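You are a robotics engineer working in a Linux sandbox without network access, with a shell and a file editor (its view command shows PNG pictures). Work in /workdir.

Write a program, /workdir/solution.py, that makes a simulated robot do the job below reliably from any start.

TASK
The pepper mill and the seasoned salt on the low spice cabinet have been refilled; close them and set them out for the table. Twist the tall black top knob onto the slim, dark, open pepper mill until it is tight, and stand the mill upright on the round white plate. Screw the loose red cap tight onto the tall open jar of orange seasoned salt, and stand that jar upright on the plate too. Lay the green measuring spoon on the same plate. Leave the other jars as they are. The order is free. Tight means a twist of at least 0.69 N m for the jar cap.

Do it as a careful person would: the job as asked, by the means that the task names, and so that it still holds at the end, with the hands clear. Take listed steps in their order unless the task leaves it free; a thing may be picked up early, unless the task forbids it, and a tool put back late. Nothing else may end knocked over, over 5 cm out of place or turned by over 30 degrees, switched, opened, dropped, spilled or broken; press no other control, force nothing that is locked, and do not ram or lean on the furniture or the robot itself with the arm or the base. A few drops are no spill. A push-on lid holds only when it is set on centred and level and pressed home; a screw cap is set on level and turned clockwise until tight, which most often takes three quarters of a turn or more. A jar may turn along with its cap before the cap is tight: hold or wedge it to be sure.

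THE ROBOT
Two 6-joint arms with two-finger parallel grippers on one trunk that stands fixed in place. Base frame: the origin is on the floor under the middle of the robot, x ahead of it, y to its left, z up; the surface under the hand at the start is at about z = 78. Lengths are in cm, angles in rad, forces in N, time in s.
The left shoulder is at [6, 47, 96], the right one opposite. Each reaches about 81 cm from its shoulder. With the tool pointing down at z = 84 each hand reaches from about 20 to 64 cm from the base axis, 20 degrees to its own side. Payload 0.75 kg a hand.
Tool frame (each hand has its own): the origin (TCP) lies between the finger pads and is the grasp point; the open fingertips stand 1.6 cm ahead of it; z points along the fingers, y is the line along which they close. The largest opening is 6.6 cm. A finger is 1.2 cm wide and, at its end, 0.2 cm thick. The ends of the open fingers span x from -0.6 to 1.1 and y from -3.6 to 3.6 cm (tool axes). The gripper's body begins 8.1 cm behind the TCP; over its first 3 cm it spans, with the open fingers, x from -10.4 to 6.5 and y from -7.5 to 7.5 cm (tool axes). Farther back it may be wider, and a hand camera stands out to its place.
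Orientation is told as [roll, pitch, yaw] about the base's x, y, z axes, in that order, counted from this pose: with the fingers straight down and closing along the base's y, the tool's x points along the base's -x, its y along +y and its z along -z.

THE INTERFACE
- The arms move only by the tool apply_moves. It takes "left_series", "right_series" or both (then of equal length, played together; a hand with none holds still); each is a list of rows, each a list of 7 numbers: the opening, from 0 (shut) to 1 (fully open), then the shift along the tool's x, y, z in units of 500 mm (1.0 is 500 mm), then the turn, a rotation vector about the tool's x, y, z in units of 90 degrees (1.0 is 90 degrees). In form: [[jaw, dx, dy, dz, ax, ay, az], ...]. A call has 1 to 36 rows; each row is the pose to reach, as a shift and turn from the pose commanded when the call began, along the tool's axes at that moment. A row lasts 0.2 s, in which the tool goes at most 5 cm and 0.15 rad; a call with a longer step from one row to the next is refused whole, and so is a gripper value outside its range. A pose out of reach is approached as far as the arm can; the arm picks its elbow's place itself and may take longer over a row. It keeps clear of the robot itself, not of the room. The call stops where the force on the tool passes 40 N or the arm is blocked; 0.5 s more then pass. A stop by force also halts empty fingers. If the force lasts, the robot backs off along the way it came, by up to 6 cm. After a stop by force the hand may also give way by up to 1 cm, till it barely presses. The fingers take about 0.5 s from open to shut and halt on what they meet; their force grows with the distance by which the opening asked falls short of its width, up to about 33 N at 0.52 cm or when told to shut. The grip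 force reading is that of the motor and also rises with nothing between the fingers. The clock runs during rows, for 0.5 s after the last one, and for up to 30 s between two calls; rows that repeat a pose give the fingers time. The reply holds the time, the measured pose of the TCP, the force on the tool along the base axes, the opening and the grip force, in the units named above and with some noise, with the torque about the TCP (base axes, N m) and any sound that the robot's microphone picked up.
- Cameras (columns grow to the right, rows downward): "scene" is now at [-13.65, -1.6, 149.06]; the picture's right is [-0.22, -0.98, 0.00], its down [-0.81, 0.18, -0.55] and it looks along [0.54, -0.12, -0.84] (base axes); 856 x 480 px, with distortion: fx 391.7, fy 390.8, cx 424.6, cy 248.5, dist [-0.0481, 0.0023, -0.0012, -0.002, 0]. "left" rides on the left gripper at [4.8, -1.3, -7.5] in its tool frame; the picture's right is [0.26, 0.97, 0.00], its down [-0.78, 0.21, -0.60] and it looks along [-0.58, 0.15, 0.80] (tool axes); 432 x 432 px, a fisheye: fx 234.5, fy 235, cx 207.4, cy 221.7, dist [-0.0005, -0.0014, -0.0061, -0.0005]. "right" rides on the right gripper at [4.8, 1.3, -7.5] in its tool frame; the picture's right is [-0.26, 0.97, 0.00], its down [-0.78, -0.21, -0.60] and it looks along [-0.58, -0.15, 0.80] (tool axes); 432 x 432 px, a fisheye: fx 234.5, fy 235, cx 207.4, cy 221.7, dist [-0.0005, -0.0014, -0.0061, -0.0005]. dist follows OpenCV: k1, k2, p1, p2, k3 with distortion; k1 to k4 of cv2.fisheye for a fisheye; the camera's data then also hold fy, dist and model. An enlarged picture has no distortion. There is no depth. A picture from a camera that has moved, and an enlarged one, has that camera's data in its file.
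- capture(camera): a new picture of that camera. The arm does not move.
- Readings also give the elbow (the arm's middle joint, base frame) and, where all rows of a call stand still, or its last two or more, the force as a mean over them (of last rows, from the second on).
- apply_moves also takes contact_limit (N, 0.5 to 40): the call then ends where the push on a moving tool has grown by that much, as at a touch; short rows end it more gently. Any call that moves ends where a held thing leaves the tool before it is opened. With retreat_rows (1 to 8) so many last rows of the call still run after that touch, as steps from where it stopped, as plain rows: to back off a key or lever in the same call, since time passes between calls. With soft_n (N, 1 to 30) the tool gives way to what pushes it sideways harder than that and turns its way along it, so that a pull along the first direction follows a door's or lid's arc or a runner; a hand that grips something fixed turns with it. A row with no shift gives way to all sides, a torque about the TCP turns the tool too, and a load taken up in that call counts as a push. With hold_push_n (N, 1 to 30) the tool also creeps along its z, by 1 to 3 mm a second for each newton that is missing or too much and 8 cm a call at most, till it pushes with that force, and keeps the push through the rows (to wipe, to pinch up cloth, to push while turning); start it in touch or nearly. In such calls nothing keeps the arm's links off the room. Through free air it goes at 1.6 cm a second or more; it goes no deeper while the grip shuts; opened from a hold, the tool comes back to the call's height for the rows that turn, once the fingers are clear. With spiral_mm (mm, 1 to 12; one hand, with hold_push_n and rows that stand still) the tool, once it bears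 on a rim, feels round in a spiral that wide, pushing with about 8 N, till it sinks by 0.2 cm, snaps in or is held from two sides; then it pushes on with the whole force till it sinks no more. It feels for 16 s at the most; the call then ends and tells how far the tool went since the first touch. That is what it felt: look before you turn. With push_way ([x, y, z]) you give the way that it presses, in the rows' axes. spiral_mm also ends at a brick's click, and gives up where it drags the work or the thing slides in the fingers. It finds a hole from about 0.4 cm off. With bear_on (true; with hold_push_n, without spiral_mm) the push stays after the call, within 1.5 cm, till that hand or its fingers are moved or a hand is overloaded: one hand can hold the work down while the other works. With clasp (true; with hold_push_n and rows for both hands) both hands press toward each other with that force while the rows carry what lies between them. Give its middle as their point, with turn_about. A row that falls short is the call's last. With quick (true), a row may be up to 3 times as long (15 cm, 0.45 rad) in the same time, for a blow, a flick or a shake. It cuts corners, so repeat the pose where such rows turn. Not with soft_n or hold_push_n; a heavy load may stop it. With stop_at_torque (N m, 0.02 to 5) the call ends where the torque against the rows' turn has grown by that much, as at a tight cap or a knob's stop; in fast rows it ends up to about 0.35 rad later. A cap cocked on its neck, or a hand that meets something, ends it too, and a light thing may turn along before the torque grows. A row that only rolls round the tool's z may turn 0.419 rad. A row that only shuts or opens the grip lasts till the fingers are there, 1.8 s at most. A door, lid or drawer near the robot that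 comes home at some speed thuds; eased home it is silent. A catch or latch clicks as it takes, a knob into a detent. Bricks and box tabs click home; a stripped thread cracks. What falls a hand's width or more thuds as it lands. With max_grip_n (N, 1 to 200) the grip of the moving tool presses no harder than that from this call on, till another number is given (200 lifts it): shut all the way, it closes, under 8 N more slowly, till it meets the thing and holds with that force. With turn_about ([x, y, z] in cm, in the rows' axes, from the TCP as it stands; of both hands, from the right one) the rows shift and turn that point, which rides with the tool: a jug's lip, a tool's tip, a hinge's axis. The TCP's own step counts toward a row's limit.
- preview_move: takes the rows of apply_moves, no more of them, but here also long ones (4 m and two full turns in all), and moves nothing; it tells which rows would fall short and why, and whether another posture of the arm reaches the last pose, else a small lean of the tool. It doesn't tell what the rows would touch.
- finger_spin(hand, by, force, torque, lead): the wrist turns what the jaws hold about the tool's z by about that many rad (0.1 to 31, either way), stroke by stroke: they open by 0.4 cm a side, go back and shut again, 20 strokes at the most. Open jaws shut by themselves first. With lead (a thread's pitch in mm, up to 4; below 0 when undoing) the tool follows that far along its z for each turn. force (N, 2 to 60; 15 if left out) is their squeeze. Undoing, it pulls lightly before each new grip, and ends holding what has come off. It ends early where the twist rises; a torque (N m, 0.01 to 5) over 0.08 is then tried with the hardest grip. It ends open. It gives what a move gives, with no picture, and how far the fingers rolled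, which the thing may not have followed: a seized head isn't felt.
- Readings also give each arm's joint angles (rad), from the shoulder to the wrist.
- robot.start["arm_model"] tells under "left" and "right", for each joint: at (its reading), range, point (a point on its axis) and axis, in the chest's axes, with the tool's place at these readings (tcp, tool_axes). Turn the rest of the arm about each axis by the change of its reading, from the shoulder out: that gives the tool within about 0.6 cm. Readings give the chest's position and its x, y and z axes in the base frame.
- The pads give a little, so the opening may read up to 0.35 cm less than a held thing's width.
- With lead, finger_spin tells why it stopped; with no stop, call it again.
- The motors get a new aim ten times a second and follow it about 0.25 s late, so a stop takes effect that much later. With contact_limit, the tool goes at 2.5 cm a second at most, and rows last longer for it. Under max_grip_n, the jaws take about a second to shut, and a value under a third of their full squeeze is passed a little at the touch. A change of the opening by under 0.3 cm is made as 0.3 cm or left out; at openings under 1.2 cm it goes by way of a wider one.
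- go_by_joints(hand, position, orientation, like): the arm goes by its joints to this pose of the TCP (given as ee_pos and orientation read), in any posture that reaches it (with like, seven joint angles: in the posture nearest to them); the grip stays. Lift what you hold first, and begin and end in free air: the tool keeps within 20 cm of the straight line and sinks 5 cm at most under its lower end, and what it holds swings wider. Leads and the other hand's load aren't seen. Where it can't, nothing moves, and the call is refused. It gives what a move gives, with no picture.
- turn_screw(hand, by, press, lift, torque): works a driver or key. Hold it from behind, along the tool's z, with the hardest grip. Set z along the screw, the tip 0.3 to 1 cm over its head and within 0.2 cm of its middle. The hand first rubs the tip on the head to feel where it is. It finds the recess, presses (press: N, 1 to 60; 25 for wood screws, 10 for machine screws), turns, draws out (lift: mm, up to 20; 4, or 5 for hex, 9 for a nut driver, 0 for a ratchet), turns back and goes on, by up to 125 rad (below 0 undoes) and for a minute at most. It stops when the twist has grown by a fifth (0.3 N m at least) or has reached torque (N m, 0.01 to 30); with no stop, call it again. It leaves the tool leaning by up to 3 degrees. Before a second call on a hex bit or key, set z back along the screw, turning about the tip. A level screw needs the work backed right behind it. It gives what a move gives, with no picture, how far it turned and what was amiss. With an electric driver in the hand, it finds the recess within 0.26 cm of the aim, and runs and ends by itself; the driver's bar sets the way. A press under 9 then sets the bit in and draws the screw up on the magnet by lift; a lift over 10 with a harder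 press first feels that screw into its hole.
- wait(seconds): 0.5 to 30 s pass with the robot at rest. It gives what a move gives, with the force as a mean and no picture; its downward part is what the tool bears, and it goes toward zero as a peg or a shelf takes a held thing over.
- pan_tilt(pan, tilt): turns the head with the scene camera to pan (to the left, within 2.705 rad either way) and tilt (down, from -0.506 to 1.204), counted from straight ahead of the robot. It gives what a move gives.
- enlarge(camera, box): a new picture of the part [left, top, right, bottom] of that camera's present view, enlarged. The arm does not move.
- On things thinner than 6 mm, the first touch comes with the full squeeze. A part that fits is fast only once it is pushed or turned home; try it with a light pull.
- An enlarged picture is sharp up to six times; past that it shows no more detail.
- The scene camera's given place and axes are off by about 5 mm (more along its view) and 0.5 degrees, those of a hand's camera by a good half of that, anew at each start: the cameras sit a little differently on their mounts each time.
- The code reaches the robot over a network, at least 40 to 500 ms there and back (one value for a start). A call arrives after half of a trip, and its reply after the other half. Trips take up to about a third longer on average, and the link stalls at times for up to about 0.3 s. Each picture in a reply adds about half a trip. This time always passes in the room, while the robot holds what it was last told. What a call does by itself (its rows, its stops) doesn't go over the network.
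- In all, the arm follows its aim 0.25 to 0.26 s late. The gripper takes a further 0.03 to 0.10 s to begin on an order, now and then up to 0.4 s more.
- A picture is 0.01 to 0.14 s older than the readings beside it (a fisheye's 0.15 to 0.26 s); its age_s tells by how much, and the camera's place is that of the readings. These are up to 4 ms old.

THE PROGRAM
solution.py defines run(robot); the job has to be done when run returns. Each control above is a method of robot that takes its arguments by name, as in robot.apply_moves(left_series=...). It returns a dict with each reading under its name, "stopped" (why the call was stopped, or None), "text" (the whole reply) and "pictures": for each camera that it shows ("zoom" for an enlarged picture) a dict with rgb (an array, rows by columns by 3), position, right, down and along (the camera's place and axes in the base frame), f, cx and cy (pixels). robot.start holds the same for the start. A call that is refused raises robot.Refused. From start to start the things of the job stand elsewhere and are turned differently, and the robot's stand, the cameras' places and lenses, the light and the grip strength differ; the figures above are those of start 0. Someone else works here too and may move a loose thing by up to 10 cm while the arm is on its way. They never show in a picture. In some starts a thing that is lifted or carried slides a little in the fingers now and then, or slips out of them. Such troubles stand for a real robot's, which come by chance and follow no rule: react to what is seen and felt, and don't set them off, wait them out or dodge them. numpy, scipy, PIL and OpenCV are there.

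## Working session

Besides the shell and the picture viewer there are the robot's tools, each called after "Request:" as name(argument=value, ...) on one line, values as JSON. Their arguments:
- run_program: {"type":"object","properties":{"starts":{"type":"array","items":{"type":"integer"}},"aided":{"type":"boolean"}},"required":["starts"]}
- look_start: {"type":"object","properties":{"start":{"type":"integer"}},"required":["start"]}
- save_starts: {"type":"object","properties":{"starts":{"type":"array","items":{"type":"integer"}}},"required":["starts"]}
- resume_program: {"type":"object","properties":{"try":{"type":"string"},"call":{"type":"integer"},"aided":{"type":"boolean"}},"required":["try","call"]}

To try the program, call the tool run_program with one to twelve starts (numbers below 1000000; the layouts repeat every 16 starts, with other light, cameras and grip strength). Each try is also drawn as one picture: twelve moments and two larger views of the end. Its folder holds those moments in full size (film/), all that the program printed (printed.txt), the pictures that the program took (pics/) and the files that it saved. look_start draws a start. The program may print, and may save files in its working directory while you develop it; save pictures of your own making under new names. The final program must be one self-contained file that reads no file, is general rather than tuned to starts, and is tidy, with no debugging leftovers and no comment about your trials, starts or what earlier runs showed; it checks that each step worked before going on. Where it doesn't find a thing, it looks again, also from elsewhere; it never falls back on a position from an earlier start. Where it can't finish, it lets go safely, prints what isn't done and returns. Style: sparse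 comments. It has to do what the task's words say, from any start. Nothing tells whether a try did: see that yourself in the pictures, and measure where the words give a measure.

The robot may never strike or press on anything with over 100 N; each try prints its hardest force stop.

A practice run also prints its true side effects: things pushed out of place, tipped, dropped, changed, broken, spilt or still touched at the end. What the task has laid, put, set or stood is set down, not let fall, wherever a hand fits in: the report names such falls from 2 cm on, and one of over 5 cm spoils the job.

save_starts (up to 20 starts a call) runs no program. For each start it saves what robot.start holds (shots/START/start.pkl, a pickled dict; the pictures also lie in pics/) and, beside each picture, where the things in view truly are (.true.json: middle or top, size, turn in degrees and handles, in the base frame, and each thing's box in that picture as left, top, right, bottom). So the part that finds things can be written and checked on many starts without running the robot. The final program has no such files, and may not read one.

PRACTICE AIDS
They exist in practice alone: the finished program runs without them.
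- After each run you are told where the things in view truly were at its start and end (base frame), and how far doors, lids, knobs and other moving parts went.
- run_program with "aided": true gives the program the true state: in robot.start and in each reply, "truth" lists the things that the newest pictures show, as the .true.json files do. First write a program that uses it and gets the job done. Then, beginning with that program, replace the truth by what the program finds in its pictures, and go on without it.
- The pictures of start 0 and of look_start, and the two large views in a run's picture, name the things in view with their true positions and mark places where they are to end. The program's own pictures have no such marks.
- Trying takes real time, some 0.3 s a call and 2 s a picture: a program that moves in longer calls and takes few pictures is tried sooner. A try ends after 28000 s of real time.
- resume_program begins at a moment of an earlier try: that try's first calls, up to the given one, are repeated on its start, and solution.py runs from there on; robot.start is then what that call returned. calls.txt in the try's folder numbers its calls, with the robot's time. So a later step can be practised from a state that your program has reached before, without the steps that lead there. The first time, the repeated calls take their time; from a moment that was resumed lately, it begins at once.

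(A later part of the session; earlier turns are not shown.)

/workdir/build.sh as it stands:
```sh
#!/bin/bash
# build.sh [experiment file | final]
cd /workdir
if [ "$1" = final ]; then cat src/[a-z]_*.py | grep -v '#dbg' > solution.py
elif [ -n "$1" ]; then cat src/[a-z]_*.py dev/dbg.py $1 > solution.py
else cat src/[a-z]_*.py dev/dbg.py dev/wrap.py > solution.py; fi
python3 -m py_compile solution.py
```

```bash
cd /workdir && cat src/h_hands.py src/i_screw.py
```

```text
# ------------------------------------------------------- picking and placing

HANDLE_POINTS = ((0.0, 0.8), (0.4, -1.3), (1.0, 2.2), (1.2, -3.4))
SKEWS = np.array([0, -20, 20, -40, 40]) * DEG


def opening_for(thing):
    return np.clip(2 * thing.radius + 2.0, 3.6, FULL_OPENING)


def approach(pose):
    return [pose, backed(pose, AWAY / 2), backed(pose, AWAY)]


def lifted(pose, thing):
    return shifted(pose, thing.lift * UP)


def swung(pose, tool):
    """The pose of the spoon once the fingers have turned it square to the line along which they close."""
    skew = wrap(2 * (bearing(tool[1][:, 1]) + np.pi / 2 - bearing(pose[1][:, 0]))) / 2
    return turned(pose, rz(skew), tool[0] + tool[1] @ PAD)


def round_holds(thing):
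    """Groups of (cost, pose of the tool before it shuts, pose after), in the thing's axes; a group holds it alike."""
    return [[(0, pose, pose) for pose in (pinch(thing.carry * UP, yaw, pitch * DEG) for yaw in YAWS)] for pitch in thing.pitches]


def handle_holds(spoon):
    """Like round_holds. Taken askew from straight above, the spoon swings into line; from a slant it would roll."""
    groups = []
    for pitch, yaw, (cost, x) in itertools.product(np.array(spoon.pitches) * DEG, (0, np.pi), HANDLE_POINTS):
        point = np.array([x, 0, 0.3 + 0.9 * np.sin(pitch) + 0.8 * np.cos(pitch)])
        groups.append([(cost + 4 * abs(skew), pinch(point, yaw + skew, pitch), pinch(point, yaw, pitch))
                       for skew in (SKEWS if pitch > 85 * DEG else [0.0])])
    return groups


def inward(arm, pose):
    """The cost of a hand that points back toward its shoulder: it has far to turn."""
    return 2 * (1 - unit((pose[0] - shoulder(arm.side))[:2]) @ unit((pose[1][:, 2] - pose[1][:, 0])[:2]))


def outward(arm, point, within):
    """The headings that lead about away from an arm's shoulder at a point."""
    return YAWS[np.abs(wrap(YAWS - bearing(point - shoulder(arm.side)))) < within]


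class Mover(Scout):

    def best_pinch(self, arm, thing, poses):
        planner = Planner(self.world, arm, opening_for(thing))
        return cheapest((planner.rate(approach(pose), thing), pose) for pose in poses)

    def picks(self, thing):
        """For each hand and each way of holding the thing, the cheapest pose to take it: (cost, arm, pose, grip)."""
        found = []
        for arm in self.arms:
            planner = Planner(self.world, arm, opening_for(thing))
            for group in handle_holds(thing) if thing is self.world.spoon else round_holds(thing):
                options = []
                for cost, pose, held in group:
                    pose = compose(thing.pose, pose)
                    if abs(pose[1][2, 1]) < 0.15:
                        cost += inward(arm, pose) + planner.rate(approach(pose) + [lifted(pose, thing)], thing)
                        options.append((cost, arm, pose, invert(held)))
                if cheapest(options)[0] < np.inf:
                    found.append(cheapest(options))
        return found

    def best_place(self, arm, thing, grip, places, below=np.inf):
        """The cheapest of the places (cost, pose) for a thing held so; a round thing may be turned any way."""
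        world, options = self.world, []
        empty = Planner(world, arm, opening_for(thing))
        loaded = Planner(world, arm, 2 * thing.radius, thing, grip)
        for cost, place in sorted(places, key=lambda one: one[0]):
            if cost >= min(cheapest(options)[0], below):
                break
            tool = compose(place, invert(grip))
            turns = [0.0]
            if thing is not world.spoon:
                turns = outward(arm, place[0], np.pi if tool[1][2, 2] < -0.9 else 1.1) - bearing(tool[1][:, 2] - tool[1][:, 0])
            for turn in turns:
                pose = turned(tool, rz(turn), place[0])
                extra = empty.rate(approach(pose), thing)
                if extra < np.inf:
                    options.append((cost + extra + loaded.rate([lifted(pose, thing)], thing), compose(pose, grip)))
        return cheapest(options)

    def plan_move(self, thing, places, picks=None):
        options = []
        for cost, arm, pick, grip in sorted(self.picks(thing) if picks is None else picks, key=lambda one: one[0]):
            extra, place = self.best_place(arm, thing, grip, places, cheapest(options)[0] - cost)
            options.append((cost + extra, (arm, pick, place)))
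        return cheapest(options)

    def grasp(self, arm, thing, pose):
        self.world.mishaps.append(pose)
        arm.jaws(opening_for(thing))
        self.travel(arm, backed(pose, AWAY))
        pose = compose(self.confirm(thing, self.hand_sight(arm)), pose)
        arm.reach(backed(pose, 3.5), 1.5, 0.2)
        arm.reach(pose, 1.0)
        spoon = thing is self.world.spoon
        if spoon:
            # The handle slopes to the ground at its end; with the bowl down, all of it lies flat.
            along = (pose[0] + pose[1] @ PAD - thing.pose[0]) @ thing.pose[1][:, 0]
            if thing.missed or along < 0:
                arm.go(shifted(pose, (-0.7 if thing.missed else 0.16 * along) * UP), 0.3, touching=True)
        width = arm.jaws(0)
        note('grasp', thing.name, arm.side, 'pitch', round(np.arcsin(-pose[1][2, 2]) / DEG), 'miss', arm.pose[0] - pose[0], 'width', width, truth_of(self, thing))  #dbg
        if not -0.55 < width - 2 * thing.radius < (0.65 if spoon else 0.3):
            thing.missed = True
            raise Trouble(f"the {thing.name} wasn't caught")
        self.world.mishaps.pop()
        p, R = compose(invert(arm.pose), swung(thing.pose, arm.pose) if spoon else thing.pose)
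        middle = p + R[:, 2] * ((PAD - p) @ R[:, 2]) * (not spoon)
        arm.load, thing.hand, thing.grip = thing, arm, (p - [0, middle[1], 0], R)

    def lift(self, arm):
        thing, start = arm.load, arm.pose
        self.check_load(arm, arm.go(lifted(start, thing), 1.0, touching=True))
        if arm.reading("opening") < thing.radius:
            arm.go(shifted(start, 0.6 * UP), 1.0, touching=True)
            self.release(arm, thing.pose)
            raise Trouble(f"the {thing.name} turned in the fingers")

    def release(self, arm, pose):
        """Let go of the load, which rests at this pose, and back away."""
        thing = arm.load
        arm.load, thing.hand, thing.pose, thing.fell = None, None, pose, False
        arm.jaws(opening_for(thing))
        arm.go(backed(arm.pose, AWAY), 1.0, touching=True)

    def make_up_for_slide(self, arm):
        """Where the load has slid down in the fingers, raise the hand by as much."""
        thing, grip = arm.load, arm.load.grip
        self.measure_grip(arm, self.load_sights(arm))
        sunk = compose(arm.pose, grip)[0][2] - compose(arm.pose, thing.grip)[0][2]
        if sunk < 0.8:
            thing.grip = grip
            return False
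        note('  SLID', thing.name, round(sunk, 1), truth_of(self, thing))  #dbg
        self.check_load(arm, arm.go(shifted(arm.pose, sunk * UP), 1.0, touching=True))
        return True

    def carry(self, arm, goal):
        """Bring the load to a pose; a vessel goes in short stages, with a look at the grip before each."""
        thing = arm.load
        if thing not in self.world.vessels:
            return self.travel(arm, compose(goal, invert(thing.grip)))
        for _ in range(5):
            path = arm.subdivided(arm.q, self.way_to(arm, compose(goal, invert(thing.grip))), 2.2)
            while not self.make_up_for_slide(arm):
                ends = [i + 1 for i in range(4, len(path) - 1) if abs(path[i][4]) > 2 * STRAIGHT_WRIST]
                if not ends:
                    return self.pass_through(arm, path)
                self.pass_through(arm, path[:ends[0]])
                path = path[ends[0]:]
        raise Trouble(f"the {thing.name} keeps sliding")

    def put_down(self, arm, place):
        thing = arm.load
        self.world.mishaps.append(compose(place, invert(thing.grip)))
        self.carry(arm, lifted(place, thing))
        sights = self.load_sights(arm)
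        self.measure_grip(arm, sights)
        self.check_others(sights, place[0])
        tool = compose(place, invert(thing.grip))
        arm.reach(shifted(tool, 3.4 * UP), 0.8, 0.2)
        for up in (2.4, 1.4, 0.5, -0.4, -0.8, -1.2):
            self.check_load(arm, arm.go(shifted(tool, up * UP), 0.4 if up > 0 else 0.3, touching=True))
            if arm.pose[0][2] > tool[0][2] + up + (0.7 if up > 0 else 0.25):
                break
        note('put', thing.name, place[0], 'miss', arm.pose[0] - tool[0], truth_of(self, thing))  #dbg
        self.world.mishaps.pop()
        self.release(arm, place)
        note('  ->', truth_of(self, thing))  #dbg

    def move(self, thing, arm, pick, place):
        self.grasp(arm, thing, pick)
        self.lift(arm)
        self.put_down(arm, place)


# ---------------------------------------------------- closing the two vessels

DIP = 0.55
HOOKING = ((1, 0.6, 0.1), (1, -0.2, -0.15), (0.55, -0.2, -0.35), (0.25, -0.1, -0.55), (0, 0.05, -0.9))
STRAIN = 0.24


def over_top(point, yaw):
    """The tool pointing down, with its axis and its pads at a point."""
    return point + PAD[2] * UP, tool_axes(yaw)


def slanted(level, rim, top, way, slant, out, up):
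    """The pose level with the top's rim dipped toward a way, then shifted along that way and up."""
    dip = rot(np.cross(UP, way) * slant * np.arcsin(DIP / (top.radius - 0.1)))
    return shifted(turned(level, dip, rim), out * way + up * UP)


def at_stop(vessel, twists):
    """The twist is as aimed at, or the top has been under strain for so many steps that something slips."""
    return twists[-1] >= vessel.twists[1] or sum(twist > STRAIN for twist in twists) >= 10


class Screwer(Mover):

    def plan_capping(self, vessel):
        top, foot, options = vessel.top, vessel.pose[0], []
        for arm in self.arms:
            pick_cost, pick = self.best_pinch(arm, top, [compose(top.pose, over_top(top.waist * UP, yaw)) for yaw in YAWS])
            if pick_cost == np.inf:
                continue
            empty = Planner(self.world, arm, opening_for(top))
            loaded = Planner(self.world, arm, 2 * top.radius, top, compose(invert(pick), top.pose))
            way = unit((shoulder(arm.side) - foot) * [1, 1, 0])
            for yaw in YAWS:
                on, level = (over_top(foot + (height + top.waist) * UP, yaw) for height in (vessel.seat, vessel.height))
                cost = empty.rate([on, level, backed(on, AWAY)], vessel)
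                if cost < np.inf:
                    hook = slanted(level, foot + vessel.height * UP, top, way, *HOOKING[0])
                    aside = shifted(level, 3 * UP - on[1] @ (hand_balls(arm.side, 0)[-1, :3] * [0.9, 1, 0]))
                    options.append((pick_cost + cost + loaded.rate([hook, aside], vessel), (arm, pick, aside, way)))
        return cheapest(options)

    def find_mouth(self, arm, vessel):
        """With the hand's camera right above a vessel: where its rim is, and how the top lies in the fingers."""
        sight = self.hand_sight(arm)
        self.measure_grip(arm, [sight])
        self.check_load(arm)
        height, radii, clear = vessel.mouth
        centre, contrast = centre_of_rings(sight.view, vessel.pose[0] + height * UP, radii)
        note('  rings', centre - vessel.pose[0], f'{contrast:.2f}')  #dbg
        if contrast > clear:
            vessel.pose = centre - height * UP, vessel.pose[1]
        else:
            self.confirm(vessel, self.scene_sight(vessel.pose[0] + 6 * UP, 4))
        return vessel.pose[0] + vessel.height * UP

    def ease_on(self, arm, vessel, rim, level, way):
        """Hook the top's rim over the neck at a slant, which centres the neck in it; then level and lower it."""
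        top, depth = vessel.top, vessel.height - vessel.top_height
        for up in (1.5, 0.8):
            arm.reach(slanted(level, rim, top, way, 1, 0.6, up), 0.7, 0.15)
        for slant, out, up in HOOKING + ((0, 0.05, -1.5), (0, 0.05, -depth - 0.2)):
            aim = slanted(level, rim, top, way, slant, out, up)
            self.check_load(arm, arm.go(aim, 0.25, touching=True))
            note('   ', up, arm.pose[0] - aim[0], truth_of(self, top, vessel) if up < -1.4 else '')  #dbg
            if arm.pose[0][2] > aim[0][2] + 0.45:
                break
        return level[0][2] - arm.pose[0][2] > 1.0

    def put_on(self, vessel, arm, pick, aside, way):
        top = vessel.top
        self.grasp(arm, top, pick)
        self.lift(arm)
        self.travel(arm, aside)
        for lower in (0, 0.2, 0, 0.4, -0.2):
            rim = self.find_mouth(arm, vessel) - lower * UP
            R = aside[1] @ top.grip[1]
            level = compose((rim, turn_onto(R[:, 2], UP) @ R), invert(top.grip))
            if self.ease_on(arm, vessel, rim, level, way):
                vessel.closed = True
                self.release(arm, None)
                self.find_top(arm, vessel)
                return
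            arm.go((at_height(arm.pose[0], level[0][2] + 2), arm.pose[1]), 0.5, touching=True)
            arm.reach(aside, 1.5, 0.3)
        raise Trouble(f"the {top.name} wouldn't go onto the {vessel.name}")

    def plan_tightening(self, vessel):
        top, foot, options = vessel.top, vessel.pose[0], []
        point = foot + (vessel.seat + top.waist) * UP
        for twister, pitch in [(arm, pitch * DEG) for arm in self.arms for pitch in (10, 20)]:
            holder = twister.partner
            yaws = bearing(foot - shoulder(twister.side)) + np.arange(150, -151, -15) * DEG
            if twister.joints(backed(over_top(point, yaws[10]), AWAY)) is None:
                continue
            holds = [pinch(foot + vessel.waist * UP, yaw, pitch) for yaw in outward(holder, foot, 1.1)]
            cost, hold = self.best_pinch(holder, vessel, holds)
            if cost == np.inf:
                continue
            other = arm_balls(holder, holder.joints(hold), hand_balls(holder.side, 2 * vessel.radius))
            twisting = Planner(self.world, twister, opening_for(top), other=other)
            costs = np.array([twisting.rate(approach(over_top(point, yaw)), vessel) for yaw in yaws])
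            runs, count = ndimage.label(costs < costs.min() + 3)
            for run in (np.flatnonzero(runs == k + 1) for k in range(count)):
                if len(run) > 4:
                    first, last = yaws[run[[0, -1]]]
                    options.append((cost + costs[run].mean() / 2 + 8 / len(run), (twister, hold, first, first - last)))
        return cheapest(options)

    def find_top(self, arm, vessel):
        """With a hand above it, see that the top sits on the vessel; gives the point on its axis where the pads belong."""
        top = vessel.top
        pose, share, sought = self.fit_top(vessel, [self.hand_sight(arm)])
        note('  top', pose[0] - vessel.pose[0], f'{share:.2f}', sought)  #dbg
        if share < 0.3 and sought > 10:
            vessel.closed = False
            raise Trouble(f"the {top.name} isn't on the {vessel.name}")
        return pose[0] + (top.waist - 0.2) * UP

    def stroke(self, twister, vessel, sweep, idle, twists):
        """Grip the top and turn it step by step, noting the twists felt; then let go. Gives the angle turned."""
        width = twister.jaws(0)
        note('stroke', width, twister.reading('grasp_force'), f'idle {idle:.2f}', truth_of(self, vessel.top, vessel))  #dbg
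        if not -0.4 < width - 2 * vessel.top.radius < 0.3:
            raise Trouble(f"the {vessel.top.name} wasn't caught")
        twister.bear(0.4)
        places, turn = [arm.pose[0] for arm in self.arms], 0.0
        while turn < sweep - 9 * DEG and not at_stop(vessel, twists):
            step = (10 if max(twists[-3:]) < STRAIN / 2 else 3) * DEG
            stopped = twister.roll(step, 0.09)
            turn += step
            twists.append(twister.reading("ft_torque")[2] - idle)
            drift = max(norm((arm.pose[0] - p)[:2]) for arm, p in zip(self.arms, places))
            if stopped or drift > 0.6:
                break
        twister.bear(0)
        twister.jaws(opening_for(vessel.top))
        return turn

    def tighten(self, vessel, twister, hold, first, sweep):
        top, holder = vessel.top, twister.partner
        self.grasp(holder, vessel, hold)
        holder.bear(0.8)
        twister.jaws(opening_for(top))
        self.travel(twister, backed(over_top(vessel.pose[0] + (vessel.seat + top.waist) * UP, first), AWAY))
        start = over_top(self.find_top(twister, vessel), first)
        idle = twister.roll_friction()
        twister.reach(backed(start, 3), 1.5, 0.15)
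        twists, total = [0.0], 0.0
        for _ in range(12):
            twister.reach(start, 0.8)
            turn = self.stroke(twister, vessel, sweep, idle, twists)
            total += turn
            if at_stop(vessel, twists) or total > 4 * np.pi:
                break
            twister.roll(-turn)
        vessel.tight = at_stop(vessel, twists) and max(twists) >= vessel.twists[0]
        twister.go(backed(twister.pose, AWAY), 1.2, touching=True)
        self.park(twister)
        self.release(holder, vessel.pose)
        note('  ->', vessel.tight, round(total / DEG), np.array(twists[-12:]), truth_of(self, top, vessel))  #dbg
        if not vessel.tight:
            raise Trouble(f"the {top.name} didn't come tight")
```

```bash
cd /workdir && cat src/z_job.py dev/e10.py dev/wrap.py dev/dbg.py
```

```text
# ------------------------------------------------------------------ the job

EASY = 8.0
BLOCKED = 14.0
WORDS = {"lay": "lay the {} on the plate", "close": "put the top on the {}", "tighten": "tighten the top of the {}",
         "stand": "stand the {} on the plate"}


class Job(Screwer):

    def __init__(self, robot):
        super().__init__(robot)
        self.attempts = collections.Counter()
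        self.detours = 0

    def undone(self):
        """What is left to do, as (step, thing), in the order preferred."""
        world = self.world
        steps = [("lay", world.spoon)] * (not world.on_plate(world.spoon))
        steps += [("close", vessel) for vessel in world.vessels if not vessel.closed]
        for vessel in world.vessels[::-1]:
            steps += [("tighten", vessel)] * (not vessel.tight) + [("stand", vessel)] * (not (vessel.tight and world.on_plate(vessel)))
        return sorted(steps, key=lambda one: self.attempts[one[0], one[1].name] > 3)

    def plan(self, step, thing):
        """The cost of a step as things stand, and how to do it."""
        world = self.world
        if thing.pose is not None:
            if step == "close" and thing.upright and thing.top.pose is not None and thing.top.upright:
                return self.plan_capping(thing)
            if step == "tighten" and thing.upright and thing.closed:
                return self.plan_tightening(thing)
            if (step == "lay" or step == "stand" and thing.tight) and world.plate.pose is not None:
                return self.plan_move(thing, world.places(thing, on_plate=True))
        return np.inf, None

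    def next_step(self, steps, below):
        """The first of the steps that costs less than that; the spoon goes onto the plate before the vessels."""
        for step, thing in steps:
            if step != "stand" or steps[0][0] != "lay" or below == np.inf:
                cost, how = self.plan(step, thing)
                if cost < below:
                    return cost, (step, thing, how)
        return np.inf, None

    def outlook(self, without=None):
        """The cost of all that is left, played through in thought without making way again."""
        real, self.world = self.world, copy.deepcopy(self.world)
        steps, total = self.undone(), 0.0
        if without:
            gone = self.world.things[real.things.index(without)]
            gone.pose = None
            steps = [(step, thing) for step, thing in steps if thing is not gone]
            for vessel in self.world.vessels:
                vessel.closed |= gone in (vessel, vessel.top)
            steps = [(step, thing) for step, thing in steps if step != "close" or not thing.closed]
        while (found := self.next_step(steps, EASY))[1]:
            cost, (step, thing, how) = found
            total += cost
            steps.remove((step, thing))
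            if step == "close":
                thing.closed = True
            elif step == "tighten":
                thing.tight = True
            else:
                thing.pose = how[2]
        self.world = real
        return total + BLOCKED * len(steps)

    def plan_making_way(self):
        """The move of one thing to another place on the cabinet that helps most."""
        world, options = self.world, []
        left = [thing for _, thing in self.undone()]
        movable = [(self.outlook(thing), thing) for thing in world.standing() if thing in left or not world.on_plate(thing)]
        for least, thing in sorted(movable, key=lambda one: one[0]):
            home, picks, tried = thing.pose, self.picks(thing), 0
            for place in sorted(world.places(thing, on_plate=False), key=lambda one: one[0]) if picks else ():
                if cheapest(options)[0] < least + 14 or tried == 25:
                    break
                cost, how = self.plan_move(thing, [place], picks)
                if cost < EASY + 4:
                    thing.pose, tried = how[2], tried + 1
                    options.append((0.5 * cost + self.outlook() - 20 * (home[1][2, 2] < 0.9), ("move", thing, how)))
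                    thing.pose = home
        return cheapest(options)

    def choose(self):
        easy = self.next_step(self.undone(), EASY)[1]
        if easy:
            return easy
        hard = self.next_step(self.undone(), np.inf)[1]
        cost, move = self.plan_making_way() if self.detours < 5 else (np.inf, None)
        note('make way', move and (move[1].name, move[2][0].side, move[2][2][0]), f'{cost:.1f} from {self.outlook():.1f}')  #dbg
        if move and (not hard or cost < self.outlook() - 2):
            return move
        if not hard:
            raise Stuck("no way to go on")
        return hard

    def do(self, step, thing, how):
        note('STEP', self.rig.readings['t'], step, thing.name)  #dbg
        self.attempts[step, thing.name] += 1
        {"close": self.put_on, "tighten": self.tighten}.get(step, self.move)(thing, *how)
        self.detours = self.detours + 1 if step == "move" else 0

    def empty_hands(self):
        """After a mishap: let go of what stands, set down what hangs, and back away."""
        world = self.world
        for arm in sorted(self.arms, key=lambda arm: -arm.pose[0][2]):
            thing = arm.load
            if thing is None:
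                if self.planner(arm).slack([arm.q])[0] < 0:
                    arm.jaws(arm.reading("opening") + 2.0 * (arm.opening == 0))
                    arm.go(backed(arm.pose, AWAY), 1.0, touching=True)
                continue
            if norm(compose(arm.pose, thing.grip)[0] - thing.pose[0]) < 1.0:
                self.release(arm, thing.pose)
                continue
            if self.planner(arm).slack([arm.q])[0] < 0:
                with contextlib.suppress(Trouble):
                    arm.go(shifted(arm.pose, 4 * UP), 1.0, touching=True)
            self.check_load(arm)
            self.measure_grip(arm, self.load_sights(arm))
            self.survey()
            ready = (thing in world.vessels and thing.tight or thing is world.spoon) and world.plate.pose is not None
            places = world.places(thing, True) * ready + [(cost + EASY, pose) for cost, pose in world.places(thing, False)]
            cost, place = self.best_place(arm, thing, thing.grip, places)
            if cost == np.inf:
                raise Stuck(f"no place for the {thing.name}")
            self.put_down(arm, place)

    def give_up(self):
        """Lower whatever is still held to the surface under it, let go, and say what is left."""
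        for arm in self.arms:
            with contextlib.suppress(Trouble):
                if arm.load:
                    foot = compose(arm.pose, arm.load.grip)[0]
                    arm.go(shifted(arm.pose, (self.world.ground(foot) - foot[2]) * UP), 0.6, touching=True)
                    self.release(arm, None)
                self.park(arm)
        for step, thing in self.undone():
            print("not done:", WORDS[step].format(thing.name))

    def work(self):
        patience, stuck = 50, False
        while patience > 0:
            try:
                if not self.rig.calibrated:
                    self.calibrate()
                self.empty_hands()
                self.survey(afresh=stuck)
                if not self.undone():
                    return
                self.do(*self.choose())
                patience, stuck = patience - 1, False
            except Trouble as trouble:
                print(trouble)
                note('TROUBLE', self.rig.readings['t'], trouble)  #dbg
                stuck = isinstance(trouble, Stuck)
                patience -= 14 if stuck else 3
        self.give_up()


def run(robot):
    Job(robot).work()

SCENARIOS = [("salt jar", 3.0), ("salt jar", 12.0), ("pepper mill", 3.0), ("pepper mill", 12.0), ("red cap", 9.0), ("knob", 9.0), ("knob", 3.0), ("spoon", 14.0)]
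plain_send = Arm.send
STATE = {}
def send(self, aims):
    name, far = STATE['scenario']
    if self.load and self.load.name == name and not STATE.get('done') and self.opening == 0:
        origin = STATE.setdefault('origin', self.pose[0]) if not STATE.get('holding_only') else self.pose[0]
        for k, q in enumerate(aims):
            if norm(self.pose_at(q)[0] - origin) > far:
                if k > 2: plain_send(self, aims[:k - 2])
                p0, R0, _ = forward(self.side, self.commanded)
                part = aims[max(k - 2, 0) if k > 2 else 0:k + 3]
                rows = []
                for i, q in enumerate(part):
                    p, R, _ = forward(self.side, q)
                    rows.append([min(1, (2 * self.load.radius + 1.2) / 6.6) * (i >= 2), *(R0.T @ (p - p0) / 50), *(rotvec(R0.T @ R) / (np.pi / 2))])
                self.rig.call("apply_moves", **{f"{self.side}_series": np.round(rows, 6).tolist()})
                self.commanded = part[-1]
                STATE['done'] = True
                self.rig.call("wait", seconds=1.0)
                note('FORCED DROP', name, self.pose[0], truth_of(STATE['job'], self.load))
                print('forced drop', name, far)
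                return "the thing left the tool"
    elif not self.load and not self.partner.load:
        STATE.pop('origin', None)
    return plain_send(self, aims)
Arm.send = send
def run(robot):
    STATE['scenario'] = SCENARIOS[int(robot.start['pictures']['scene']['rgb'].astype(int).sum()) % len(SCENARIOS)]
    STATE['job'] = job = Job(robot)
    try: job.work()
    finally: dump()
plain_run = run
def run(robot):
    try: plain_run(robot)
    finally: dump()


import pickle, time
np.set_printoptions(precision=2, suppress=True, linewidth=220)
LOG = []
AIDED = []
NOTES = open('notes.txt', 'w')
def note(*a): print(*a, file=NOTES, flush=True)
def keep(tag, job, view):
    r = job.rig.readings
    LOG.append(dict(tag=tag, view=dict(view.__dict__), t=r['t'], balls=np.vstack([a.balls for a in job.arms]), tools={a.side: a.pose for a in job.arms},
                    errors={a.side: a.errors for a in job.arms}, poses={t.name: compose(t.hand.pose, t.grip) if t.hand else t.pose for t in job.world.things}, truth=r.get('truth')))
def dump(): pickle.dump(LOG, open('log.pkl', 'wb'))
NAMES = {'peppercorns jar': 'pepper mill', 'seasoned salt jar': 'salt jar', 'dinner plate': 'plate', 'teaspoon measure': 'spoon'}
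def truths(job):
    if 'truth' not in job.rig.robot.start: return {}
    out = {}
    for t in job.rig.call('capture', camera='scene').get('truth', []):
        n = t['name']
        if n == 'jar cap' and t['centre'][1] > -30 + 0 * t['centre'][0]: n = {(51, 23): 'red cap', (50, 23): 'red cap', (33, 36): 'knob'}.get((int(round(10 * t['size'][0])), int(round(10 * t['size'][2]))), 'other')
        out[NAMES.get(n, n)] = t
    return out
def truth_of(job, *things):
    T = truths(job)
    return ' | '.join(f"{t.name} {T[t.name]['centre']} yaw {T[t.name]['yaw']:.0f} tilt {T[t.name]['tilt']}" for t in things if t.name in T)
def state(arm):
    p, R = arm.pose
    return f"{arm.side} p {p} yaw {bearing(-R[:,0] + R[:,2])/DEG:.0f} F {arm.reading('force')} Tz {arm.reading('ft_torque')[2]} o {arm.reading('opening')}"
TRACE = []
def trace(rig, name, arguments, reply):
    if 'left_ee_pos' in reply:
        TRACE.append(dict(name=name, t=reply['t'], q={s: reply[f'{s}_joint angles'] for s in SIDE}, text=reply['text'][-330:], cmd={s: getattr(a, 'commanded', None) for s, a in getattr(rig, 'arms', {}).items()}))
        for line in reply['text'].split('\n'):
            if 'out of reach' in line or 'sound' in line or 'heard' in line or 'stopped' in line or 'slip' in line: note('  !!', reply['t'], name, line[:170])
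def dump(): pickle.dump(LOG, open('log.pkl', 'wb')); pickle.dump(TRACE, open('trace.pkl', 'wb'))
def brief(job, top, vessel):
    T = truths(job); a, b = T.get(top.name, {}), T.get(vessel.name, {})
    return f"top {a.get('yaw')} z {a.get('centre', [0,0,0])[2]} ves {b.get('yaw')} tilt {b.get('tilt')}"
```

```bash
cd /workdir && cp -r src src_bak_024 && ./build.sh dev/e10.py && cat dev/sum.sh && wc -l solution.py
```

```text
#!/bin/bash
# one compact digest per run
for r in runs/$1_*; do echo "== $r: $(grep STEP $r/notes.txt | awk '{printf "%s-%s ", $3, $NF}')"; grep -h 'TROUBLE\|!!' $r/notes.txt | cut -c1-150 | head -${2:-8}; grep -h 'not done\|Error' $r/printed.txt; done
1987 solution.py
```

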